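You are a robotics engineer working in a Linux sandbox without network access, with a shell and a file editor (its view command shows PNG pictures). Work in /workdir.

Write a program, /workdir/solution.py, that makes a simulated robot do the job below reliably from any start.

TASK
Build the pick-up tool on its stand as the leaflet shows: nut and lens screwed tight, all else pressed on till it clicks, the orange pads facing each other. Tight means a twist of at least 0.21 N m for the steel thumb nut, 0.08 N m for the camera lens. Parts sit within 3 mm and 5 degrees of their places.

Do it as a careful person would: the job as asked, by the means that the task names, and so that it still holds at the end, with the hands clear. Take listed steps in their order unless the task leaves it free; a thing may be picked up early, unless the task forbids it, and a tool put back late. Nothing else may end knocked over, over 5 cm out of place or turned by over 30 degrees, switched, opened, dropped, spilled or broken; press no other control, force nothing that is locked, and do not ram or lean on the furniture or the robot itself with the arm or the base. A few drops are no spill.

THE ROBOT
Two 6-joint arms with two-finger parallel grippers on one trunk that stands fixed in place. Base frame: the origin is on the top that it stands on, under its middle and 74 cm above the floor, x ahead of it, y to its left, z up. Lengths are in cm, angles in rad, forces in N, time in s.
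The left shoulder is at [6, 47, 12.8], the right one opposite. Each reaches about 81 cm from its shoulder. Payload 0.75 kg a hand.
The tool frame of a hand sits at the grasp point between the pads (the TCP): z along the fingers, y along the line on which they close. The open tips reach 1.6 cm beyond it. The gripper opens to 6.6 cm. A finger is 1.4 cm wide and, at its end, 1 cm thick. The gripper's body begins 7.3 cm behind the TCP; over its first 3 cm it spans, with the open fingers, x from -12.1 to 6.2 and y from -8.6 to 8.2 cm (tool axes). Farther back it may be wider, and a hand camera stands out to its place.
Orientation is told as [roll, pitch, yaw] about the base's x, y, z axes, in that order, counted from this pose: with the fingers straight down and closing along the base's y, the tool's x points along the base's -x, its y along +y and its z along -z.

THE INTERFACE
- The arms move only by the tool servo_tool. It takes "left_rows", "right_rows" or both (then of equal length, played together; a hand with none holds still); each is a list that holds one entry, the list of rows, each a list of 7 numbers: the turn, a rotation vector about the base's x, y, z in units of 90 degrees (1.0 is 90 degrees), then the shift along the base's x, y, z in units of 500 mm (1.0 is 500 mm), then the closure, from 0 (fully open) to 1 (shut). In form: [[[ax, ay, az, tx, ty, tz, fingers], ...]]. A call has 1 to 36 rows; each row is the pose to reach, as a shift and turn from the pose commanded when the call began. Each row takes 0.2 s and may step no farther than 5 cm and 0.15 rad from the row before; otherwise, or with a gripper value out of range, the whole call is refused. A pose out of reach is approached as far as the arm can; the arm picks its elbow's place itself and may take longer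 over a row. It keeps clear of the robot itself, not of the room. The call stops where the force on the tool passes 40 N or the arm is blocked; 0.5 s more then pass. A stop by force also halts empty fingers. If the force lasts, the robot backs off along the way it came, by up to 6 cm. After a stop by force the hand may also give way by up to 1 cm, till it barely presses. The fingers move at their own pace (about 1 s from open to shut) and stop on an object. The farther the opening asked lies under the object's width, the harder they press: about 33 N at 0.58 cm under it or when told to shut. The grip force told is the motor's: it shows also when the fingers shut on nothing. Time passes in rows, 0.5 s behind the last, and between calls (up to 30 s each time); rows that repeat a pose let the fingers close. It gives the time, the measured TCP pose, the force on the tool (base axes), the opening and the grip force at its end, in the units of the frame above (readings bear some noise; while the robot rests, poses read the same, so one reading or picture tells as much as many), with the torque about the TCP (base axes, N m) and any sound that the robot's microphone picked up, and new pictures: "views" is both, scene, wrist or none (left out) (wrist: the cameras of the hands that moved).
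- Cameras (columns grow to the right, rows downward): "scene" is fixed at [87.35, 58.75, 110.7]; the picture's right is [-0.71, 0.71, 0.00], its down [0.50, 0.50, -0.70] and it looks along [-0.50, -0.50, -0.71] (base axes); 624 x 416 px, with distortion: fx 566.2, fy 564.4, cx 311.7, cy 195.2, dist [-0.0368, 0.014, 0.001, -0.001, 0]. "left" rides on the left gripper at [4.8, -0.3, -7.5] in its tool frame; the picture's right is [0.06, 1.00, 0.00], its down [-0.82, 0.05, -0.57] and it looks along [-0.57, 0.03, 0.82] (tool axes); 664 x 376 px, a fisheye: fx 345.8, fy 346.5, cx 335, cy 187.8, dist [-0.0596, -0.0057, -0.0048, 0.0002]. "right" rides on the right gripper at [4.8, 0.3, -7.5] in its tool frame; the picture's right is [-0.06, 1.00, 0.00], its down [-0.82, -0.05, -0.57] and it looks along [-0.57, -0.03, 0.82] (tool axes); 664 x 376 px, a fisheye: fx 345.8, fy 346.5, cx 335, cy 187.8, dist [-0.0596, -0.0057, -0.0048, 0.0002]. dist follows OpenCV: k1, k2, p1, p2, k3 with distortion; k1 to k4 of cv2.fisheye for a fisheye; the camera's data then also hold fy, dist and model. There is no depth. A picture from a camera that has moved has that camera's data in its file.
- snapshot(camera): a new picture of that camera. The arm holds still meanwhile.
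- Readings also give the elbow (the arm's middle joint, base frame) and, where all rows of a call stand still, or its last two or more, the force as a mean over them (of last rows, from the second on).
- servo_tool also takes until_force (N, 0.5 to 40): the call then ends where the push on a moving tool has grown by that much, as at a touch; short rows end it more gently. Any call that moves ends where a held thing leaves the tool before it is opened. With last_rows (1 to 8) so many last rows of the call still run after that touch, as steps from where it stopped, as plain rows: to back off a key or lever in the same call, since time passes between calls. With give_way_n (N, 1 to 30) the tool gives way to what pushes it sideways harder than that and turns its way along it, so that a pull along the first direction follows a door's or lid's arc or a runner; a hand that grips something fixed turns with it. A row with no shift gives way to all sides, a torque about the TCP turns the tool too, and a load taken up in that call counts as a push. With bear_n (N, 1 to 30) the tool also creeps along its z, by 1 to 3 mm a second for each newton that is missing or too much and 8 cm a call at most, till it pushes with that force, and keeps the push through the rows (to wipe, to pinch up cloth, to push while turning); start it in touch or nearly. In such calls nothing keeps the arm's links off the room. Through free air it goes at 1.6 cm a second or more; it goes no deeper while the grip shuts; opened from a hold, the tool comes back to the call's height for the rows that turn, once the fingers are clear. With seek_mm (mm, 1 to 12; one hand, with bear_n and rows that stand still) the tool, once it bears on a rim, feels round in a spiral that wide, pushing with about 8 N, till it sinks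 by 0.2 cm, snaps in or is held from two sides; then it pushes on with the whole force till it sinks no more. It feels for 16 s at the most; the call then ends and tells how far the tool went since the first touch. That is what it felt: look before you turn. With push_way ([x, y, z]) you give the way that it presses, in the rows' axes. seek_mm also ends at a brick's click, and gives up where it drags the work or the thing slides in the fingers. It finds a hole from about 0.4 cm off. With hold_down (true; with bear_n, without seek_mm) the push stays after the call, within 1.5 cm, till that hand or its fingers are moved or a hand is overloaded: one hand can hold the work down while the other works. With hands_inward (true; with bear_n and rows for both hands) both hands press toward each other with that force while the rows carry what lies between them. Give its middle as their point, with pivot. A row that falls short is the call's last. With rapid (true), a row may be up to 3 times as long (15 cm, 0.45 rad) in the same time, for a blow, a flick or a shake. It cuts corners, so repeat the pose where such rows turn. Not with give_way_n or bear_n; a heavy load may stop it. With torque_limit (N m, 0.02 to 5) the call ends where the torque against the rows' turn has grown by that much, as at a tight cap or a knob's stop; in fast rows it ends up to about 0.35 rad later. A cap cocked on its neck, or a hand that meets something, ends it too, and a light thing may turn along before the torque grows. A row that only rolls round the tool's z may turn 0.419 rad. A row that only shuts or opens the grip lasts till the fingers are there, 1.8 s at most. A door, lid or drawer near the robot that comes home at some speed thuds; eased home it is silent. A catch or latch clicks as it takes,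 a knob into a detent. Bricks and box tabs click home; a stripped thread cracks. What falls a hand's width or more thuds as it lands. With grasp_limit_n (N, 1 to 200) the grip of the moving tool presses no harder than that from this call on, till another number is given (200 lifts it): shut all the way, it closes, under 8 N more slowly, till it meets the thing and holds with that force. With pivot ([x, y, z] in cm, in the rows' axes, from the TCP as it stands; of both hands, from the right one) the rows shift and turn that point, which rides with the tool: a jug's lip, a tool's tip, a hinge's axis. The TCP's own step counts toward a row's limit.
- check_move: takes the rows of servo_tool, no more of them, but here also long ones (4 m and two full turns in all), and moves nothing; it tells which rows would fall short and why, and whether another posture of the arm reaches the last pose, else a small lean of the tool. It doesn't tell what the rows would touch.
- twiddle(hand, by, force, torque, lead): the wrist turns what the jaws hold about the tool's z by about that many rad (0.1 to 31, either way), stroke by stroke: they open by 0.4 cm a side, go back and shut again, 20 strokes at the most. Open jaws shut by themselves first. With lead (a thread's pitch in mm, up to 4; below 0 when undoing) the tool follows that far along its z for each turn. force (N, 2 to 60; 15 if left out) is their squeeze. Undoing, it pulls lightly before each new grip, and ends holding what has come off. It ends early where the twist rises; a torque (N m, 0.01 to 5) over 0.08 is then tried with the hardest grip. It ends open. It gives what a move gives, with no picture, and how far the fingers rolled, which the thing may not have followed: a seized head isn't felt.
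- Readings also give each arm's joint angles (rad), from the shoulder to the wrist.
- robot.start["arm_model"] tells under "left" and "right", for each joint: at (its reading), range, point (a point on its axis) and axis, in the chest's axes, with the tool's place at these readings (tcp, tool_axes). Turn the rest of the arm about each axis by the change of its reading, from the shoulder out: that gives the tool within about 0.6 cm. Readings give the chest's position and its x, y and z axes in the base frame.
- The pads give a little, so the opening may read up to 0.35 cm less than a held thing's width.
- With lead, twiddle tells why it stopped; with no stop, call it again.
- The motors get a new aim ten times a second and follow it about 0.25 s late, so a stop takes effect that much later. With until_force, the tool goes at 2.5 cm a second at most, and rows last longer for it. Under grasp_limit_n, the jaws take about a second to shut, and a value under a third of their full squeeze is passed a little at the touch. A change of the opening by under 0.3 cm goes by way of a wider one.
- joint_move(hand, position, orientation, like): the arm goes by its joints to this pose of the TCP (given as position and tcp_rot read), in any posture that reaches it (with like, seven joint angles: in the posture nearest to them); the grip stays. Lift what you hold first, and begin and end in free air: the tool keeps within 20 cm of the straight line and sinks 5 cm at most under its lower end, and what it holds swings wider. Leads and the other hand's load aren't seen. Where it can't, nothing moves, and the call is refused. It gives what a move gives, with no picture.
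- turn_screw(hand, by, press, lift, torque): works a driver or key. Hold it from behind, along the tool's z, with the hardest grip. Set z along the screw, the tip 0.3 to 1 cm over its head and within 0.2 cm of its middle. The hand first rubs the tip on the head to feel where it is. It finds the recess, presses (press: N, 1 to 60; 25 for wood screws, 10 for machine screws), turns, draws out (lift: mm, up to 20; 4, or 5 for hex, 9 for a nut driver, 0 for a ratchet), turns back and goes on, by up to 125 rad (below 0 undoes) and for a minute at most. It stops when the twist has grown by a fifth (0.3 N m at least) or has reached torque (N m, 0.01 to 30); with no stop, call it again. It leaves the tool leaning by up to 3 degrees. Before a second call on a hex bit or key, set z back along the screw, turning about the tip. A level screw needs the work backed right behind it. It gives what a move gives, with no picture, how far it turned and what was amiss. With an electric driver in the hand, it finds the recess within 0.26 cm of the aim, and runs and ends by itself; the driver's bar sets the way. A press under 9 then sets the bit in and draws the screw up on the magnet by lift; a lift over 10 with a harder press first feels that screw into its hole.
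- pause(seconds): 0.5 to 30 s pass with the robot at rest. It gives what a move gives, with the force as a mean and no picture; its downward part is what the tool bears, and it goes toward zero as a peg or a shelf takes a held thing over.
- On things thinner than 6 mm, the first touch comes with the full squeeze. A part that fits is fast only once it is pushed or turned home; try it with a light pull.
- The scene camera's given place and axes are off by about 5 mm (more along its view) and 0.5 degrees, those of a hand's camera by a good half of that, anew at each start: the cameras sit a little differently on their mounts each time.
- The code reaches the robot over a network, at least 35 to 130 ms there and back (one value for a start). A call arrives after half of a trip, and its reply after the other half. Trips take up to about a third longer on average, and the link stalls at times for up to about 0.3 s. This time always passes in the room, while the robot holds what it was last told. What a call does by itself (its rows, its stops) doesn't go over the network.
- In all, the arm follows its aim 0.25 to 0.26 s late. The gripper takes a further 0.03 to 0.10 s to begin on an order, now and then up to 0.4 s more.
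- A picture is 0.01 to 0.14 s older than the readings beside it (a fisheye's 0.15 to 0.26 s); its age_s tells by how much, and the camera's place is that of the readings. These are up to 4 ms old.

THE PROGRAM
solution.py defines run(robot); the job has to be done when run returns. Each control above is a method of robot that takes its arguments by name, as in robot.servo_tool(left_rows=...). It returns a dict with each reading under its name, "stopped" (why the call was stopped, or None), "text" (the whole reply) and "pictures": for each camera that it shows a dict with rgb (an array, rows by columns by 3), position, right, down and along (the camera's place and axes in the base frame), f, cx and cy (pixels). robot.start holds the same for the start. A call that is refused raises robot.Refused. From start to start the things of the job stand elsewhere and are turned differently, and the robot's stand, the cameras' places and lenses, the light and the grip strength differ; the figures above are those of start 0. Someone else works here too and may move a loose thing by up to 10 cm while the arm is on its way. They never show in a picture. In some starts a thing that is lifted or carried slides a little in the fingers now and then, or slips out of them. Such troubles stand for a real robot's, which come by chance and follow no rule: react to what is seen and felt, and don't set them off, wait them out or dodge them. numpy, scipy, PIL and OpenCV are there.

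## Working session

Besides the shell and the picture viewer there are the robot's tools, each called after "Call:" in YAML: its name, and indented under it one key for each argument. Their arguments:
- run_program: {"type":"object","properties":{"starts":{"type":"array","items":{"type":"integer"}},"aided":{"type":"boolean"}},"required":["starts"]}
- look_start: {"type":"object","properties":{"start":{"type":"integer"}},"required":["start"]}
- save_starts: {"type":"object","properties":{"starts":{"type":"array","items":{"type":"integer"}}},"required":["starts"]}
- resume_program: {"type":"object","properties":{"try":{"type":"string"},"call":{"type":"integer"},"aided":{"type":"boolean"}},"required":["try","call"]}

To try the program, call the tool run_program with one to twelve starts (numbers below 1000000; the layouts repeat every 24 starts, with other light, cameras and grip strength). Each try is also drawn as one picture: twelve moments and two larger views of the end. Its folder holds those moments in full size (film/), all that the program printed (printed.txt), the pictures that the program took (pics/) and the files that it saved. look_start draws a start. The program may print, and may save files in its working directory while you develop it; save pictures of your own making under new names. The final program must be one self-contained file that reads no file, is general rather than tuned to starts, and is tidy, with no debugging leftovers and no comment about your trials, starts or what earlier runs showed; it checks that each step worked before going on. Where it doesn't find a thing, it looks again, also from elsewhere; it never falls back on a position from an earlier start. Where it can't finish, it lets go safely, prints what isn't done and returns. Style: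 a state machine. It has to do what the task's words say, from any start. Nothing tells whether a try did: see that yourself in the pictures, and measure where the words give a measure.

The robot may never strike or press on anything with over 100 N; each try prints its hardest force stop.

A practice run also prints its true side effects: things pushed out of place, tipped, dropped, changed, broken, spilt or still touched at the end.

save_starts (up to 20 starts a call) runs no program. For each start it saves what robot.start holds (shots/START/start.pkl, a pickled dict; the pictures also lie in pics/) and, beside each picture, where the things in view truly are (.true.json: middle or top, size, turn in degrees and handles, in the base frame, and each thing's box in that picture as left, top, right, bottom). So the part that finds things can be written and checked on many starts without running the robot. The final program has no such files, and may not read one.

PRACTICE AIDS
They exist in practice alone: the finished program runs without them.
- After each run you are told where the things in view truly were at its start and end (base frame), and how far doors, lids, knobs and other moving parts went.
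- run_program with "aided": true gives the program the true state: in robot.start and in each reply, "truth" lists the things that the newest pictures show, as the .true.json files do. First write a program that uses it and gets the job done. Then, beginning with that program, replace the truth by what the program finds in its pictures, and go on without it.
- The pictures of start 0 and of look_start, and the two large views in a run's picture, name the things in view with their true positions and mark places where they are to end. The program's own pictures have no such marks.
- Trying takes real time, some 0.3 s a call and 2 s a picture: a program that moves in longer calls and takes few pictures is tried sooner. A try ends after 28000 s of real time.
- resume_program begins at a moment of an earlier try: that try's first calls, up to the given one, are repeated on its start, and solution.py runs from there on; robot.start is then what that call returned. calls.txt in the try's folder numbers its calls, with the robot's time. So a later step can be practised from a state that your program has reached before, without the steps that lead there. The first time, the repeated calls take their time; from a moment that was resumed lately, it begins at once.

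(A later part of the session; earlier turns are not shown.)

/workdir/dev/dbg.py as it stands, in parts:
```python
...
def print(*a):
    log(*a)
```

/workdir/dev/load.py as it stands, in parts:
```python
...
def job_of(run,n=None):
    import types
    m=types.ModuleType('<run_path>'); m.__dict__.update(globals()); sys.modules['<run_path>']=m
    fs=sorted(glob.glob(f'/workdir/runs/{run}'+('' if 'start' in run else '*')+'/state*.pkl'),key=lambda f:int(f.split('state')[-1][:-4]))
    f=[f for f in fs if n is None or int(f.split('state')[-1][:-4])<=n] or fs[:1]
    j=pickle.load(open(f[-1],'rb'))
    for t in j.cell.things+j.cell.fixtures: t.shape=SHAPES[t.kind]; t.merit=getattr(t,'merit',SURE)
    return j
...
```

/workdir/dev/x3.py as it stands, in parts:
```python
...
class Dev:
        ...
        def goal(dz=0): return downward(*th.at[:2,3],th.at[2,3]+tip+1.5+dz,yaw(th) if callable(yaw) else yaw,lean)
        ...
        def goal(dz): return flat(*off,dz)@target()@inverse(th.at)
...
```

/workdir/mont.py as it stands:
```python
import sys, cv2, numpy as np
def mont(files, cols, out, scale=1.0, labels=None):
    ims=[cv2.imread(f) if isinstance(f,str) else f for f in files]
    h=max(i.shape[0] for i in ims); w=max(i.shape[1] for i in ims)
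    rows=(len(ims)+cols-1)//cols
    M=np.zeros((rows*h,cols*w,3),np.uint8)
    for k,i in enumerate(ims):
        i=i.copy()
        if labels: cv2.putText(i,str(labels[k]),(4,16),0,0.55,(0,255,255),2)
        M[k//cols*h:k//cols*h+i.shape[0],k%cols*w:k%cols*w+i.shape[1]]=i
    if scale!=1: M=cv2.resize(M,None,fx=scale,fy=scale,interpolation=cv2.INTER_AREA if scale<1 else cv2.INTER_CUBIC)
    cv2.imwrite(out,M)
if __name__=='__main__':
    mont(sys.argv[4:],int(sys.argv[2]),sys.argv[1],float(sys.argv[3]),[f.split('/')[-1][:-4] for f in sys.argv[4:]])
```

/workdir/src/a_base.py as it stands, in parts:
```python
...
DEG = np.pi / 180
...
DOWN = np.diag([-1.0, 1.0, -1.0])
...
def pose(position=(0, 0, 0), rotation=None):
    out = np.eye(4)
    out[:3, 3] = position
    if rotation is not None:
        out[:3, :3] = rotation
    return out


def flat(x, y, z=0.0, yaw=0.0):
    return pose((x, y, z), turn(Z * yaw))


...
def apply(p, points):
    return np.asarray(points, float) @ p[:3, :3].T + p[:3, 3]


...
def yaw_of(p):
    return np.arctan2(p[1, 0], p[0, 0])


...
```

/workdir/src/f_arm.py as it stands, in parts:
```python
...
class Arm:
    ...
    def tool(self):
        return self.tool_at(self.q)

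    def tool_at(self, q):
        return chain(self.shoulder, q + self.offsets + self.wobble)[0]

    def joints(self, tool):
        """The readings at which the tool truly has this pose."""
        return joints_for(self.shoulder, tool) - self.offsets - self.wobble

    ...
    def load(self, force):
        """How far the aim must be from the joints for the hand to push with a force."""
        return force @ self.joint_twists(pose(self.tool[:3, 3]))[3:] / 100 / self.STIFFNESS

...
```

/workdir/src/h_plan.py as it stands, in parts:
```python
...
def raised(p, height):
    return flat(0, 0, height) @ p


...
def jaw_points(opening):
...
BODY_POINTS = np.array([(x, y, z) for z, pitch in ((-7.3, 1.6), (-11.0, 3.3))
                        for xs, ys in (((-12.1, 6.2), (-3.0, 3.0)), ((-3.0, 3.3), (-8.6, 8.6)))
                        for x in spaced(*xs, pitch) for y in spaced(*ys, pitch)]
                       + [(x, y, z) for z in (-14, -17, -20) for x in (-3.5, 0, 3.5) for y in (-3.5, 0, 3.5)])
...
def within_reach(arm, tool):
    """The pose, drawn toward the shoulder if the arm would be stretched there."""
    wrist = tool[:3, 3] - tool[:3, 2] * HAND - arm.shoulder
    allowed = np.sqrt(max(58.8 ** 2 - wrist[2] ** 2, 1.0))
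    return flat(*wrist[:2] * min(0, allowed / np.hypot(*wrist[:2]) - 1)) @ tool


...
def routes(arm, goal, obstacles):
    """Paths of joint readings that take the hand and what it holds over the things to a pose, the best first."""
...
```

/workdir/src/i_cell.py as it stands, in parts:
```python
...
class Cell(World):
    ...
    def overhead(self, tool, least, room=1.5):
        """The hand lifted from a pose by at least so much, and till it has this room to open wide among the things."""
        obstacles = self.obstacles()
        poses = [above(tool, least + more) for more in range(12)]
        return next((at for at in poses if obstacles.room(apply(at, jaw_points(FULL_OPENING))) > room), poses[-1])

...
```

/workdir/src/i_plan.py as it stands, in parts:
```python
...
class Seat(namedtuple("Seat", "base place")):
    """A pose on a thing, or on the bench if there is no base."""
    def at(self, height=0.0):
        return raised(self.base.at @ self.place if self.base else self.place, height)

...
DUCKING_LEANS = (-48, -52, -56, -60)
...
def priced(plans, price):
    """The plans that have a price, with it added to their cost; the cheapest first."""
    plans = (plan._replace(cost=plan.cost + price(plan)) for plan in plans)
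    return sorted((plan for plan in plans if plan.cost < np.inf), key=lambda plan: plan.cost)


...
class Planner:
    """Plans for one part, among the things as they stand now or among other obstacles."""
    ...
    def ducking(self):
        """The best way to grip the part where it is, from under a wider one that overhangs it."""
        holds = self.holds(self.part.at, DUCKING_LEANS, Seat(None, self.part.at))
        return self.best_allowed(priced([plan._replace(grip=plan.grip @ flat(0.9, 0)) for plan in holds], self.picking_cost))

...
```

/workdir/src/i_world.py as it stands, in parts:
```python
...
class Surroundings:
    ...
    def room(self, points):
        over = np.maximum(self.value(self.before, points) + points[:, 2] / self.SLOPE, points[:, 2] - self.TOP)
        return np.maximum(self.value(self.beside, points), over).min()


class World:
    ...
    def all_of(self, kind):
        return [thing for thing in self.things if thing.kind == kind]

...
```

```bash
cd /workdir; cat dev/y9.py; python3 dev/y9.py 051_start227 764 775 | cut -c1-400; cat dev/y10.py; cat dev/wrap.py; cat dev/dbg.py
```

```text
exec(open('/workdir/dev/load.py').read())
for n,name,kw,r in calls(sys.argv[1])[int(sys.argv[2]):int(sys.argv[3])+1]:
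    if name=='check_move': print(n,list(kw)[0],len(list(kw.values())[0][0]),r['text'][:330].replace('\n',' '))
    else: print(n,name)
764 servo_tool
765 right_rows 14 every row is in reach
766 servo_tool
767 left_rows 17 every row is in reach
768 left_rows 21 every row is in reach
769 servo_tool
770 servo_tool
771 left_rows 16 every row is in reach
772 left_rows 20 every row is in reach
773 left_rows 16 every row is in reach
774 left_rows 20 every row is in reach
775 left_rows 16 every row is in reach
exec(open('/workdir/dev/load.py').read())
def hy(T): return f"{yaw_of(T@pose((0,0,0),DOWN))/DEG:.0f}/{np.degrees(np.arcsin(np.clip(T[2,0],-1,1))):.0f}"
def desc(p): return None if p is None else f"{p.part.kind} {p.part.at[:2,3].round()} {p.arm.side[0]} c{p.cost:.1f} w{p.width:.2f} {hy(p.part.at@p.grip)}>{hy(p.seat.at()@p.grip)}"
j=job_of(sys.argv[1],int(sys.argv[2])); c=j.cell; c.allowed=lambda *a:True
for part in j.loose_parts():
  for ahead in (0,1):
    P=Planner(c,part); seat=j.seat(ahead)
    placings = priced(P.holds(flat(0, 0), LEANS, seat), P.placing_cost)
    turned = priced([plan._replace(grip=flat(0, 0, 0, angle) @ plan.grip, seat=seat.turned(-angle)) for plan in placings for angle in P.how.turns],P.picking_cost)
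    seen=set()
    for p in turned:
        k=hy(p.part.at@p.grip).split('/')[1].replace('-0','0')
        if k not in seen: seen.add(k); print(ahead,desc(p),'pick %.1f'%P.picking_cost(p))
import pickle, time, sys, traceback
np.set_printoptions(precision=2,suppress=True,linewidth=170)
class Logged:
    def __init__(s,robot,n=0):
        s.Refused=robot.Refused; s._r=robot; s.start=robot.start; s.n=n; s.f=open('calls.pkl','wb'); s.truth={}; s.last=robot.start; s._rec('start',{},robot.start); s.t0=time.time()
    def _rec(s,name,kw,r):
        import os; os.makedirs('snaps',exist_ok=True); q=dict(r); q['pictures']={}
        for h,p in (r.get('pictures') or {}).items():
            cv2.imwrite(f'snaps/{s.n}_{h}.png',np.ascontiguousarray(p['rgb'][...,::-1]),[cv2.IMWRITE_PNG_COMPRESSION,1]); q['pictures'][h]={**p,'rgb':f'snaps/{s.n}_{h}.png'}
        pickle.dump((s.n,name,kw,q),s.f); s.f.flush()
        if r.get('truth') and r.get('pictures'): s.truth=r['truth']
    def __getattr__(s,name):
        def call(**kw):
            s.n+=1
            r=getattr(s._r,name)(**kw); s._rec(name,kw,r)
            if 'left_position' in r: s.last=r
            return r
        return call
def notes(r): return ' | '.join(l for l in r['text'].split('\n') if not l.startswith(('t:','left_','right_','chest','left joints allow','right joints allow')))
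KIND={'adapter plate':'plate','steel thumb nut':'nut','red air coupling':'red coupling','blue air coupling':'blue coupling','black camera':'camera','camera lens':'lens','ring light':'ring light','white diffuser':'diffuser','gripper body':'gripper body','vacuum block':'vacuum block','gripper finger':'finger','suction cup':'cup','finger rest':'rest'}
def true_pose(t):
    return flat(t['centre'][0],t['centre'][1],t['foot_top_z'][0],t['yaw']*DEG)@flat(-0.15*(t['name']=='gripper finger'),0)
def truth_list(tr):
    if isinstance(tr,dict): tr=tr.get('things') or [t for v in tr.values() if isinstance(v,list) for t in v]
    return [t for t in tr if t['name'] in KIND]
def register():
    import types
    m=types.ModuleType('<run_path>'); m.__dict__.update(globals()); sys.modules['<run_path>']=m
def load_state(run,n):
    import glob
    register(); return pickle.load(open(glob.glob(f'/workdir/runs/{run}*/state{n}.pkl')[0],'rb'))
import os,glob,functools
cv2.setNumThreads(1)
R=None; _print=print
def log(*a): _print(f'[{R.n} {R.last["t"]:.0f}s]',*a,flush=True)
def hy(T): return f"{yaw_of(T@pose((0,0,0),DOWN))/DEG:.0f}/{np.degrees(np.arcsin(np.clip(T[2,0],-1,1))):.0f}"
def desc(p): return f"{p.part.kind} {p.part.at[:2,3].round()} {p.arm.side[0]} c{p.cost:.1f} w{p.width:.2f} {hy(p.part.at@p.grip)}>{hy(p.seat.at()@p.grip)}"+('' if p.seat.base else f' MOVE to {p.seat.place[:3,3]} up{p.seat.place[2,2]:.1f}')
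def rel(seat,at):
    d=inverse(seat.at())@at; return np.r_[d[:3,3]*10,np.degrees([np.arctan2(d[0,2],d[2,2]),np.arctan2(d[1,2],d[2,2]),yaw_of(d)])].round(1)
def hook(cls,name):
    def deco(after):
        f=getattr(cls,name)
        @functools.wraps(f)
        def g(s,*a,**k):
            r=f(s,*a,**k); after(r,s,*a,**k); return r
        setattr(cls,name,g)
    return deco
_obs=World.observe
def observe(s,a,loose=()):
    was=a.held.at if a.held else None
    r=_obs(s,a,loose)
    log(' see',' '.join(f'{t.kind[:4]}:{t.support*100:.0f}' for t in s.things if t.support), f'SLID {(a.held.at-was)[:3,3]*10} {twist_between(was,a.held.at)[:3]/DEG}' if a.held and np.linalg.norm((a.held.at-was)[:3,3])>.15 else '')
    return r
World.observe=observe
@hook(World,'merit')
def _(r,s,shot,t): log(' merit',t.kind,round(r,2))
@hook(World,'prune')
def _(r,s): log('SURVEY missing',s.missing())
def gs(r): return ' '.join(f"{k[:4]}{m:.2f}({at[0,3]:.0f},{at[1,3]:.0f},{at[2,3]:.1f},t{tilt_of(at)/DEG:.0f})" for m,k,at in sorted(r,key=lambda g:-g[0])[:6])
_distinct=distinct
def distinct(g,least):
    r=_distinct(g,least)
    if least!=SURE and g: log(' hints' if least==0 else f' inspected>{least:.2f}',gs(r if least==0 else list({(x[1],round(tilt_of(x[2]))):x for x in sorted(g,key=lambda x:x[0])}.values())))
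    return r
TR=[]
_miss=Arm.miss
def trace(name):
    f=getattr(Arm,name)
    def g(s,*a,**k):
        goal=a[0]; tr=[]; ramp=s.ramp
        def ramp2(*aa,**kk):
            r=ramp(*aa,**kk); tr.append(-_miss(s,goal)*10); return r
        tr.append(-_miss(s,goal)*10); s.ramp=ramp2; sn=s.snaps
        try: r=f(s,*a,**k)
        finally: del s.ramp
        s.last_sink=tr[-1]
        if name=='press' or s.held or not r or len(a)>1:
            log(f' {name}',r if name=='sink' else a[1],'SNAP' if s.snaps>sn else '',' '.join('%.1f/%.0f'%(t[2],np.hypot(*t[:2])*10) for t in tr),'xy',tr[-1][:2].round(1))
        return r
    setattr(Arm,name,g)
for _n in ('sink','press'): trace(_n)
@hook(Cell,'insert')
def _(r,s,a,seat): log(' inserted',r,rel(seat,a.tool@a.held.at),'grip',a.reply[a.side+'_grasp_force'])
@hook(Cell,'stroke')
def _(r,s,a,angle,rows,sq,tw): log(f' stroke {r[0]:.2f}/{angle:.2f} {r[1]} sq{sq} tw{tw} at',a.last_sink.round(1))
@hook(Cell,'stroke_range')
def _(r,s,a,part): log(' range',np.round(r,2),'at',round(a.q[5],2))
@hook(Arm,'reset_aim')
def _(r,s): log(' reset_aim')
@hook(Cell,'sits')
def _(r,s,a,part,seat,h,least): s.last_sit=rel(seat,part.at)
@hook(Job,'check')
def _(r,s):
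    p=s.plan; tr=[t for t in truth_list(R.truth or []) if KIND[t['name']]==p.part.kind]
    t=min(tr,key=lambda t:np.hypot(*(p.part.at[:2,3]-t['centre'][:2])),default=None)
    log('CHECK',p.part.kind,r.name,f'sup{p.part.support:.2f}',s.cell.last_sit,'' if t is None else f"true {t['centre'][:2]} z{t['foot_top_z'][0]} yaw{t['yaw']} tilt{t['tilt']}")
_reseat=Cell.reseat
def reseat(s,p,q):
    log('RESEAT',q,desc(p).split(' MOVE')[0]); r=_reseat(s,p,q); log(' reseated',r); return r
Cell.reseat=reseat
_choose=Job.choose
def choose(s):
    register(); r=s.cell.robot
    for o in s.cell.arms+[s.cell]: o.robot=None
    pickle.dump(s,open(f'state{R.nread}.pkl','wb'))
    for o in s.cell.arms+[s.cell]: o.robot=r
    n=R.nread; t0=time.time(); st=_choose(s); log(f'== state{n} real {time.time()-R.t0:.0f}s',desc(s.plan) if st is State.PICK else st.name,f'({time.time()-t0:.0f}s)'); return st
Job.choose=choose
class TooLong(Exception): pass
def run(robot):
    global R
    R=Logged(robot); R.nread=0; rec=R._rec
    def _rec(name,kw,r):
        rec(name,kw,r)
        if time.time()-R.t0>4300: raise TooLong()
        if 'left_position' in r:
            R.nread=R.n; R.last=r
            if r.get('heard') or r['stopped'] or 'out of reach' in r['text']: log('  !',r.get('heard') or '',(r['stopped'] or notes(r)[:160]*(not r.get('heard'))).replace('; the commanded pose is now the measured one',''))
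    R._rec=_rec
    if robot.start['t']>0:
        run_,n=open('/workdir/dev/resume.txt').read().split(); job=load_state(run_,int(n)); c=job.cell; R.n=R.nread=int(n)
        for o in c.arms+[c]: o.robot=R
        for t in c.things+c.fixtures: t.shape=SHAPES[t.kind]
        for a in c.arms: a.take(robot.start)
        for a in c.arms:
            if np.abs(a.aim-a.q).max()>.045: a.sag=np.array([0,-.02,.005,0,-.015,0]); a.lead=np.zeros(6); a.reset_aim(); a.hold(2); a.free=True
        job.run(State.CHOOSE)
    else:
        try: Job(R).run()
        except TooLong: log('END cut short')
    log('END real',round(time.time()-R.t0))
def print(*a):
    log(*a)
```

```bash
cd /workdir; cat > dev/z1.py <<'EOF'
exec(open('/workdir/dev/load.py').read())
def hy(T): return f"{yaw_of(T@pose((0,0,0),DOWN))/DEG:.0f}/{np.degrees(np.arcsin(np.clip(T[2,0],-1,1))):.0f}"
j=job_of('051_start227',770); c=j.cell; c.allowed=lambda *a:True
part=c.all_of('camera')[0]
P=Planner(c,part)
holds = P.holds(part.at, DUCKING_LEANS, Seat(None, part.at))
for p in priced([plan._replace(grip=plan.grip @ flat(0.9, 0)) for plan in holds], P.picking_cost): print(p.arm.side,hy(part.at@p.grip),round(p.cost,1))
p=P.ducking(); arm=p.arm; tool=part.at@p.grip
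print('tool',tool[:3,3], 'now',arm.tool[:3,3],hy(arm.tool))
clear=c.clearance(part,tool); goal=c.overhead(tool,clear+4,2.7); print(clear,goal[:3,3],arm.joints(goal),arm.joints(tool), within_reach(arm,goal)[:3,3])
obstacles=c.obstacles()
points = np.vstack([jaw_points(round(arm.opening, 1))[::5], BODY_POINTS])
def clearance(q):
    placed = apply(arm.tool_at(q), points)
    return np.array([obstacles.room(placed), obstacles.surroundings.room(placed), placed[:, 2].min()])
g=within_reach(arm,goal)
print(clearance(arm.q),clearance(arm.joints(g)))
for h in (14,18,22,27):
    s=within_reach(arm,raised(g,max(0,h-g[2,3]))); print(h,s[:3,3],arm.joints(s),clearance(arm.joints(s)))
print(len(list(routes(arm,g,obstacles))))
for t in c.things+c.fixtures: print(t.kind,t.at[:3,3])
EOF
python3 dev/z1.py
```

```text
left 0/-48 10.6
right 0/-48 10.6
right 90/-48 10.7
right 90/-52 11.1
right 90/-56 11.7
right 0/-52 12.2
left 0/-52 12.4
right 90/-60 12.4
right 0/-56 13.9
left 0/-56 14.7
right 0/-60 15.5
tool [20.95 -5.51  7.89] now [23.53  8.94 19.98] -90/1
3.939667290905531 [-0.08 -5.52 26.83] [-1.96  0.92  0.2   0.96  2.12 -1.42] [-1.57  0.72  1.2   0.86  1.32 -1.8 ] [ 1.59 -1.32 26.83]
[ 9.   21.43 18.45] [-2.75 12.27 25.16]
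14 [ 1.59 -1.32 26.83] [-1.96  0.65  0.68  0.86  1.99 -1.61] [-2.75 12.27 25.16]
18 [ 1.59 -1.32 26.83] [-1.96  0.65  0.68  0.86  1.99 -1.61] [-2.75 12.27 25.16]
22 [ 1.59 -1.32 26.83] [-1.96  0.65  0.68  0.86  1.99 -1.61] [-2.75 12.27 25.16]
27 [ 1.63 -1.24 27.  ] [-1.96  0.65  0.68  0.86  1.99 -1.61] [-2.66 12.4  25.33]
0
vacuum block [18.85  7.36  5.14]
blue coupling [25.97  1.92  5.12]
gripper body [23.98  7.37  5.11]
stand [22.15  1.13  0.01]
rest [20.57 26.18  0.01]
finger [23.98  5.76  9.11]
cup [18.84  8.97 10.55]
cup [18.84  5.76 10.55]
finger [23.98  8.97  9.16]
red coupling [25.97 -1.48  5.11]
plate [22.16  1.13  4.33]
ring light [22.17 -5.48 11.55]
diffuser [  1.39 -20.16   0.  ]
camera [22.15 -5.45  5.12]
nut [22.19  1.14  6.74]
lens [22.16 -5.49  9.5 ]
pole [0. 0. 0.]
arm base [ 6. 47.  0.]
arm base [  6. -47.   0.]
```

```bash
cd /workdir; dev/lg 051_start231 380 730 260 | head -90
```

```text
[380 594s] == state374 real 1026s vacuum block [ 35. -29.] r c7.9 w1.80 -58/-12>91/-12 (6s)
[383 600s]  merit vacuum block 1.28
[386 604s]  merit vacuum block 1.27
[411 642s]  sink False  19.4/14 18.1/20 15.8/7 14.2/12 11.9/3 9.5/23 8.8/17 7.8/6 6.2/5 5.1/23 5.0/25 3.7/21 3.3/20 3.3/22 3.2/21 3.2/21 3.1/21 xy [0.2 2.1]
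[418 650s]  press 18  2.6/21 2.7/20 2.6/20 2.6/20 2.6/20 2.6/20 2.6/20 2.7/19 xy [0.1 1.8]
[419 651s] Trouble: the vacuum block does not go in.
[439 676s]  sink False  20.3/22 16.3/9 13.8/16 12.9/13 9.0/11 9.3/10 8.1/6 7.9/7 3.4/9 3.4/9 3.4/8 3.4/7 3.4/7 3.4/7 xy [-0.7  0.3]
[446 685s]  press 18  2.9/7 2.7/7 2.7/6 2.7/6 2.8/6 2.7/6 2.7/6 2.7/7 xy [-0.7  0.2]
[447 686s] Trouble: the vacuum block does not go in.
[469 713s]  sink False  22.1/40 19.7/21 18.1/11 14.0/14 12.0/13 10.7/4 10.1/12 8.3/8 8.0/10 5.0/12 3.9/16 3.8/15 3.8/16 3.7/15 3.7/15 3.7/15 xy [1.  1.2]
[476 722s]  press 18  3.2/15 3.2/15 3.2/15 3.2/15 3.2/15 3.2/15 3.2/16 3.3/14 xy [1. 1.]
[477 723s] Trouble: the vacuum block does not go in.
[499 750s]  sink False  18.4/7 18.0/17 14.7/4 14.1/6 10.9/10 9.6/10 9.1/4 8.9/5 8.6/7 8.6/11 8.5/12 8.6/13 8.5/15 8.5/15 8.6/18 8.5/19 xy [0.8 1.7]
[508 761s]  press 18  8.0/19 7.9/22 7.8/22 7.8/22 7.7/20 7.7/16 6.1/12 3.4/10 3.4/10 3.4/11 xy [-0.5  1. ]
[509 762s] Trouble: the vacuum block does not go in.
[528 786s]  sink False  19.0/10 17.1/5 13.2/22 11.8/9 10.9/9 8.3/5 7.5/4 6.7/12 6.6/12 6.6/12 6.4/12 6.4/12 6.4/12 xy [0.1 1.2]
[535 794s]  press 18  5.9/12 5.9/12 5.9/12 5.9/12 5.9/11 5.8/11 5.8/11 5.9/12 xy [0.1 1.2]
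[536 795s] Trouble: the vacuum block does not go in.
[548 816s]  sink True  11.4/29 8.3/12 6.8/15 3.5/13 3.4/9 3.3/6 2.9/6 xy [ 0.1 -0.6]
[554 827s]  hints vacu1.34(35,-29,-0.0,t0)
[562 838s]  inspected>1.07 vacu1.33(35,-29,-0.1,t0)
[566 838s] == state562 real 1482s vacuum block [ 35. -29.] r c8.2 w1.80 123/12>91/12 (4s)
[569 846s]  merit vacuum block 1.28
[572 850s]  merit vacuum block 1.26
[592 879s]  sink False  21.4/46 19.0/19 17.9/12 15.1/2 12.7/4 10.9/4 7.8/7 7.6/5 7.6/5 7.5/6 7.4/5 7.4/5 xy [-0.2 -0.4]
[601 890s]  press 18  6.9/5 6.0/2 3.9/10 3.6/11 3.6/11 3.6/13 1.8/19 1.8/19 1.7/19 1.8/19 xy [0.5 1.9]
[602 891s] Trouble: the vacuum block does not go in.
[629 924s]  sink False  19.8/19 17.6/11 15.6/10 14.0/9 11.4/8 10.0/7 7.7/2 6.8/9 4.6/11 4.5/10 4.5/11 3.2/13 2.3/13 2.3/13 2.3/14 2.2/15 2.2/16 2.1/16 2.1/18 2.1/19 2.0/20 xy [-0.7  1.9]
[634 930s]   !  stopped in row 3 (right hand): the force on the tool passed its limit at 41 N (the readings are from after the stop)
[635 931s]  press 18  1.5/20 1.3/23 0.8/23 0.8/23 0.8/23 0.8/24 0.8/24 xy [-0.6  2.3]
[636 932s] Trouble: the vacuum block does not go in.
[654 955s]  sink False  21.1/20 18.5/8 15.2/17 13.7/9 11.2/4 9.5/6 8.0/9 7.1/12 7.1/12 7.1/13 7.1/13 7.1/13 xy [0.4 1.3]
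[662 965s]  press 18  6.6/13 6.1/13 4.8/10 4.4/10 4.4/10 4.3/10 4.2/10 4.3/11 4.3/11 xy [0.5 1. ]
[663 966s] Trouble: the vacuum block does not go in.
[683 991s]  sink True  23.0/47 19.0/14 17.6/7 16.3/16 13.9/5 11.9/7 10.6/1 7.5/11 5.8/11 4.4/3 1.9/8 1.2/6 0.6/9 0.3/9 xy [0.9 0.3]
[684 992s]  press 18  -0.2/9 -0.2/9 xy [0.9 0.3]
[685 993s] Trouble: the vacuum block does not go in.
[705 1018s]  sink False  22.0/44 19.0/16 18.1/15 15.6/5 13.3/3 11.4/12 9.4/4 8.0/2 5.1/9 5.1/9 5.1/9 5.0/9 5.0/9 5.0/9 xy [-0.9 -0.3]
[712 1026s]  press 18  4.5/9 4.5/9 4.5/9 4.5/9 4.5/9 4.5/9 4.5/8 4.5/9 xy [-0.9 -0.2]
[713 1027s] Trouble: the vacuum block does not go in.
[725 1045s]  sink True  9.6/11 8.0/18 4.1/13 3.4/2 2.4/2 2.3/2 2.2/2 xy [ 0.1 -0.2]
```

```bash
cd /workdir; cat dev/tr.py dev/w3.py; cat src/i_world.py
```

```text
exec(open('/workdir/dev/load.py').read())
run,word=sys.argv[1:3]; lo,hi=(map(int,sys.argv[3:5]) if len(sys.argv)>3 else (0,99999)); last=None
for n,name,kw,r in calls(run):
    if lo<=n<=hi and r.get('truth') and r.get('pictures'):
        z=[(t['centre'],t['yaw'],t['tilt']) for t in truth_list(r['truth']) if word in t['name']]
        if z and z!=last: print(n,z); last=z
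exec(open('/workdir/dev/rp.py').read())
run=sys.argv[1]; ns=[int(a) for a in sys.argv[2:]]; ims=[];names=[]
_obs=World.observe
def obs(s,a,loose=()):
    pre={t:a.sight(t)[0] for t in s.things}; off=a.offsets+a.wobble
    sh=_obs(s,a,loose); v=sh.view
    print(v.n,' '.join(f'{t.kind[:4]}:{t.support*100:.0f}' for t in s.things if t.support),'doff',((a.offsets+a.wobble-off)/DEG).round(2))
    if v.n in ns:
        items=[(t.shape,a.sight(t)[0],(0,255,0) if t.holder else (0,0,255)) for t in sorted(s.things,key=lambda t:t.holder is None) if t.support]
        im=draw(v,items,zoom=3); H,W=im.shape[:2]; ims.append(im[H//2-330:H//2+470,W//2-330:W//2+330]); names.append(v.n)
    return sh
World.observe=obs
j,R=play(run,max(ns),frm=min(ns)); print(j.why)
mont(ims,3,'/workdir/v/m.png',.8,names)
# ----------------------------------------------------------------------------------------
# What stands where
# ----------------------------------------------------------------------------------------

STOCK = {kind: 1 for kind in [*HANDLING, "stand", "rest"]} | {"cup": 2, "finger": 2}


class Shot(namedtuple("Shot", "arm q view")):
    """A view, and the joint readings at which it was taken."""

    def camera(self):
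        return self.arm.tool_at(self.q) @ self.arm.mount


class Surroundings:
    """Where the bench should show and does not, something is taken to stand like a board that leans away."""

    CELLS = np.dstack(np.meshgrid(np.arange(-40.0, 90), np.arange(-80.0, 80), 0.0))
    SLOPE, TOP = 1.8, 28.0

    def __init__(self, shots=(), things=(), arm_bases=()):
        seen, bench = np.zeros((2, *self.CELLS.shape[:2]), bool)
        for shot in shots:
            view = shot.view
            pixels = view.lens.project(apply(inverse(shot.camera()), self.CELLS))
            plain = np.linalg.norm(tint(cv2.GaussianBlur(view.image, (0, 0), 1.5)) * (0.35, 1, 1), axis=2) < 0.13
            plain = sample(plain * view.clear, pixels, cv2.INTER_NEAREST)
            bench |= cv2.morphologyEx(plain, cv2.MORPH_OPEN, np.ones((3, 3))) > 0
            seen |= cv2.erode(sample(view.clear, pixels, cv2.INTER_NEAREST), np.ones((5, 5))) > 0
        bench |= self.covered(things, 1.2)
        nearest = tuple(distance_transform_edt(~(seen | bench), return_distances=False, return_indices=True))
        hidden = cv2.morphologyEx((seen & ~bench)[nearest].astype(np.uint8), cv2.MORPH_OPEN, np.ones((7, 7))) > 0
        board = hidden & ~self.covered(arm_bases, 4)
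        self.inland, self.beside = self.distances(hidden), self.distances(board)
        self.before = cv2.erode(self.distances(board, (30, 1)), np.ones((13, 1)))

    def covered(self, things, margin):
        cells = np.zeros(self.CELLS.shape[:2], bool)
        for shape, at in (thing.footprint() for thing in things):
            cells |= shape.distance(apply(inverse(at), self.CELLS.reshape(-1, 3))).reshape(cells.shape) < margin
        return cells

    @staticmethod
    def distances(area, pitch=1):
        """How far each cell is from an area; below zero inside it."""
        signed = distance_transform_edt(~area, pitch) - distance_transform_edt(area, pitch) if area.any() else 99.0 + area
        return signed.astype(np.float32)

    def value(self, field, points):
        return sample(field, points[..., :2] - self.CELLS[0, 0, :2])

    def inland_at(self, points):
        return self.value(self.inland, points)

    def room(self, points):
        over = np.maximum(self.value(self.before, points) + points[:, 2] / self.SLOPE, points[:, 2] - self.TOP)
        return np.maximum(self.value(self.beside, points), over).min()


class World:
    def __init__(self, robot):
        self.robot, self.belief = robot, Belief()
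        self.arms = [Arm(robot, side, self.belief) for side in ("left", "right")]
        self.fixtures = [Thing("pole", flat(0, 0))] + [Thing("arm base", flat(*arm.shoulder[:2])) for arm in self.arms]
        self.things, self.surroundings = [], Surroundings()

    def all_of(self, kind):
        return [thing for thing in self.things if thing.kind == kind]

    def missing(self):
        return [kind for kind, count in STOCK.items() if len(self.all_of(kind)) < count]

    def add(self, kind, at, doubt):
        thing = Thing(kind, at)
        self.things.append(thing)
        self.belief.reset(thing, doubt)
        return thing

    def drop(self, thing):
        self.things.remove(thing)
        self.belief.forget(thing)

    def discover(self, arm, view):
        """Notes each upright thing that a view shows, as one seen before or as a new one."""
        scan = Scan(view, arm.tool @ arm.mount, self.surroundings)
        sightings = distinct(scan.guesses(STOCK, SURE, calibrated=False), SURE)
        for merit, kind, at in sorted(sightings, key=lambda s: (not self.all_of(s[1]), STOCK[s[1]], -s[0])):
            seen_at = inverse(scan.camera) @ at
            fits = [(*self.compare(arm, thing, seen_at), thing) for thing in self.all_of(kind)]
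            surprise, start, thing = min(fits, key=lambda entry: entry[0], default=(np.inf, seen_at, None))
            if surprise <= 20 and STOCK[kind] > 1 and np.linalg.norm((arm.tool @ arm.mount @ seen_at - thing.at)[:2, 3]) > 2:
                continue  # it may as well be the other one of the pair
            if surprise > 20:
                at, start = arm.tool @ arm.mount @ seen_at, seen_at
                eye = (arm.tool @ arm.mount)[:3, 3]
                foot = eye + (at[:3, 3] - eye) * eye[2] / (eye[2] - at[2, 3])
                thing = self.add(kind, flat(*foot[:2], 0, yaw_of(at)), spread([0.1, 0.1, 20], [4, 4, 0.02 + 0.4 * (kind == "finger")]))
            guess, jacobians = arm.sight(thing)
            fit = Fit(view, thing.shape, guess, self.belief.doubt(jacobians) + model_doubt(thing.shape, guess), on_table=True, start=start)
            thing.evidence += merit - 1.05
            if fit.support > GOOD_FIT - 0.1:
                take_in(arm, thing, fit)

    def compare(self, arm, thing, seen_at):
        """How surprising it would be that a sighting is of this thing, and the sighting turned as the thing is."""
        guess, jacobians = arm.sight(thing)
        angle = yaw_of(inverse(seen_at) @ guess)
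        seen_at = seen_at @ flat(0, 0, 0, angle - wrap(angle, 2 * np.pi / symmetry(thing.kind)))
        miss = twist_between(guess, seen_at)
        ray = inverse(guess)[:3, 3]
        doubt = self.belief.doubt(jacobians) + spread(12, 0.15) + block_diag(np.zeros((3, 3)), np.outer(ray, ray) * 0.03 ** 2)
        return miss @ np.linalg.solve(doubt, miss), seen_at

    def prune(self):
        """Keeps the things that were seen well, and of each kind no more than there are."""
        kept = []
        for thing in sorted(self.things, key=lambda thing: -thing.evidence):
            if (thing.evidence < 0.25 or sum(other.kind == thing.kind for other in kept) >= STOCK[thing.kind]
                    or any(overlap(thing.shape, thing.at, other.shape, other.at) for other in kept + self.fixtures)):
                self.drop(thing)
            else:
                kept.append(thing)

    def scan(self, shot, but=None):
        """A scan of a picture in which the known things are accounted for."""
        arm, q, view = shot
        scan = Scan(view, shot.camera(), self.surroundings)
        for thing in self.things + self.fixtures:
            if thing is not but and thing.holder in (None, arm):
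                scan.explain(thing.shape, arm.tool_at(q) @ thing.at if thing.holder else thing.at)
        return scan

    def obstacles(self, *but, more=()):
        standing = [thing for thing in self.things if thing.holder is None and thing not in but]
        return Obstacles([*self.fixtures, *standing, *more], self.surroundings)

    def vacant(self, kind, at):
        """Whether a thing of this kind is missing, and no other stands in this place."""
        return kind in self.missing() and not any(overlap(SHAPES[kind], at, other.shape, other.at)
                                                  for other in self.things + self.fixtures if other.holder is None)

    def observe(self, arm, loose=()):
        """Takes a picture and refines the belief on the things near by, first on those that show the most edges."""
        view = arm.look()
        for thing in self.things:
            thing.support = 0.0
        seen = {thing: arm.sight(thing)[0] for thing in self.things if thing.holder in (None, arm)}
        seen = {thing: at for thing, at in seen.items()
                if in_view(view, thing.shape, at) > (0.05 if thing.holder or thing.kind == "plate" else 0.3)}

        def neighbours(thing):
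            if thing.holder:
                hull = apply(seen[thing], thing.shape.hull)
                return [other for other, at in seen.items() if other.shape.distance(apply(inverse(at), hull)).min() < 0.5]
            return [other for other in seen if other.holder or gap(other, thing) < 6]

        def rank(thing):
            outline = Outline(view, thing.shape, seen[thing], hiders_of(arm, thing, neighbours(thing)))
            return thing.holder is None, -outline.weight.sum()

        for thing in sorted((thing for thing, at in seen.items() if np.linalg.norm(at[:3, 3]) < 36), key=rank):
            thing.support = track(arm, view, thing, neighbours(thing), thing in loose)
        return Shot(arm, arm.q, view)

    def is_gone(self, shot, thing):
        """Whether a picture has a thing's place in view and does not show it there."""
        return in_view(shot.view, thing.shape, inverse(shot.camera()) @ thing.at) > 0.8 and self.merit(shot, thing) < 0.7

    def merit(self, shot, thing):
        """How well a picture bears out that a thing stands where it is believed to."""
        return self.scan(shot, thing).weigh(thing.shape, thing.at, resting_doubt(thing.at, 0.5, 1, 0.08, 0.08))[0]
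```

```bash
cd /workdir; python3 dev/tr.py 051_start231 vacuum 380 800 | cut -c1-150 | head -50; python3 dev/tr.py 051_start231 plate 380 800 | head -20; grep " see " runs/051_start231/log.txt | awk -F'[][ ]' '$2>=380 && $2<=520' | cut -c1-200
```

```text
383 [([34.8, -29.9, 3.1], 121.0, 0)]
390 [([34.5, -30.1, 6.0], 121.0, 0)]
393 [([16.0, -11.9, 11.9], -90.0, 1)]
395 [([16.0, -12.2, 9.8], -90.0, 2)]
419 [([16.0, -12.0, 8.3], -90.0, 3)]
424 [([16.0, -12.1, 12.1], -90.0, 3)]
426 [([16.1, -12.2, 10.0], -90.0, 3)]
447 [([16.0, -12.2, 8.3], -90.0, 0)]
452 [([15.9, -12.2, 11.8], -90.0, 1)]
454 [([16.0, -12.1, 10.1], -90.0, 3)]
477 [([16.0, -12.2, 8.3], -90.0, 1)]
482 [([16.0, -12.0, 12.0], -90.0, 1)]
484 [([16.1, -12.4, 9.7], -90.0, 2)]
509 [([16.1, -12.1, 8.5], -90.0, 3)]
514 [([16.1, -12.1, 12.0], -90.0, 2)]
516 [([15.8, -12.3, 9.8], -90.0, 1)]
536 [([15.9, -12.1, 8.5], -90.0, 2)]
541 [([34.9, -29.9, 6.1], 121.0, 3)]
554 [([34.7, -30.0, 3.1], 122.0, 0)]
576 [([34.5, -30.2, 6.0], 122.0, 0)]
579 [([15.9, -12.2, 11.8], 90.0, 1)]
581 [([16.1, -12.1, 10.1], 89.0, 2)]
602 [([16.0, -12.0, 8.3], 90.0, 4)]
607 [([16.0, -11.9, 12.2], 90.0, 3)]
609 [([16.2, -12.4, 10.1], 90.0, 2)]
636 [([16.0, -12.0, 8.4], 90.0, 7)]
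641 [([16.0, -12.1, 12.0], 90.0, 3)]
643 [([16.1, -12.2, 10.0], 91.0, 4)]
663 [([16.0, -12.3, 8.4], 90.0, 7)]
668 [([16.0, -12.4, 12.3], 91.0, 7)]
670 [([16.0, -12.3, 10.6], 91.0, 10)]
685 [([16.0, -12.5, 8.4], 91.0, 6)]
690 [([16.0, -12.2, 11.9], 90.0, 0)]
692 [([16.2, -11.9, 10.2], 90.0, 3)]
713 [([16.0, -12.2, 8.5], 90.0, 0)]
718 [([34.8, -29.9, 6.4], 122.0, 1)]
731 [([34.7, -30.0, 3.1], 122.0, 0)]
753 [([34.5, -30.2, 5.8], 122.0, 1)]
756 [([16.4, -11.9, 11.5], -91.0, 4)]
758 [([15.9, -12.2, 9.6], -90.0, 3)]
771 [([16.0, -12.2, 8.2], -90.0, 0)]
383 [([12.7, -6.0, 5.5], -90.0, 0)]
[383 600s]  see vacu:74 grip:53 
[386 604s]  see vacu:72 grip:55 
[390 613s]  see vacu:61 grip:54 
[393 621s]  see plat:69 came:50 vacu:55 blue:15 fing:71 
[395 625s]  see plat:57 came:51 vacu:54 fing:71 
[419 651s]  see plat:61 vacu:48 fing:72 
[424 658s]  see plat:69 came:50 vacu:51 blue:17 fing:72 SLID [ 1.63 -0.07 -0.16] [ 0.1  -2.31  0.09]
[426 662s]  see plat:55 came:49 vacu:53 fing:71 
[447 686s]  see plat:59 vacu:51 fing:70 
[452 693s]  see plat:72 came:49 vacu:54 blue:10 fing:72 
[454 697s]  see plat:56 came:49 vacu:52 fing:70 
[477 723s]  see plat:59 vacu:51 fing:68 
[482 730s]  see plat:71 came:54 vacu:54 blue:21 fing:71 
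[484 734s]  see plat:56 came:52 vacu:53 fing:71 
[509 762s]  see plat:59 vacu:49 stan:57 fing:71 SLID [-2.36  0.02 -1.81] [-0.01 -0.55 -0.05]
[514 769s]  see plat:68 came:49 vacu:50 blue:16 fing:74 
[516 773s]  see plat:58 came:50 vacu:47 fing:70 
```

```bash
cd /workdir; timeout 560 python3 dev/w3.py 051_start231 395 398 419 2>&1 | tail -12
```

```text
383 vacu:74 grip:53 doff [-0.02 -0.02  0.04 -0.05  0.05 -0.08]
386 vacu:72 grip:55 doff [ 0.01  0.01  0.03  0.01 -0.04 -0.06]
390 vacu:61 grip:54 doff [-0.01 -0.01 -0.02 -0.    0.03 -0.  ]
393 plat:69 came:50 vacu:55 blue:15 fing:71 doff [ 0.    0.03 -0.08  0.06 -0.04  0.09]
395 plat:57 came:51 vacu:54 fing:71 doff [ 0.02  0.02 -0.04  0.04  0.07 -0.  ]
419 plat:61 vacu:48 fing:72 doff [ 0.01  0.08 -0.02 -0.04 -0.03 -0.06]
Trouble: the vacuum block does not go in.
420 servo_tool vs servo_tool
```

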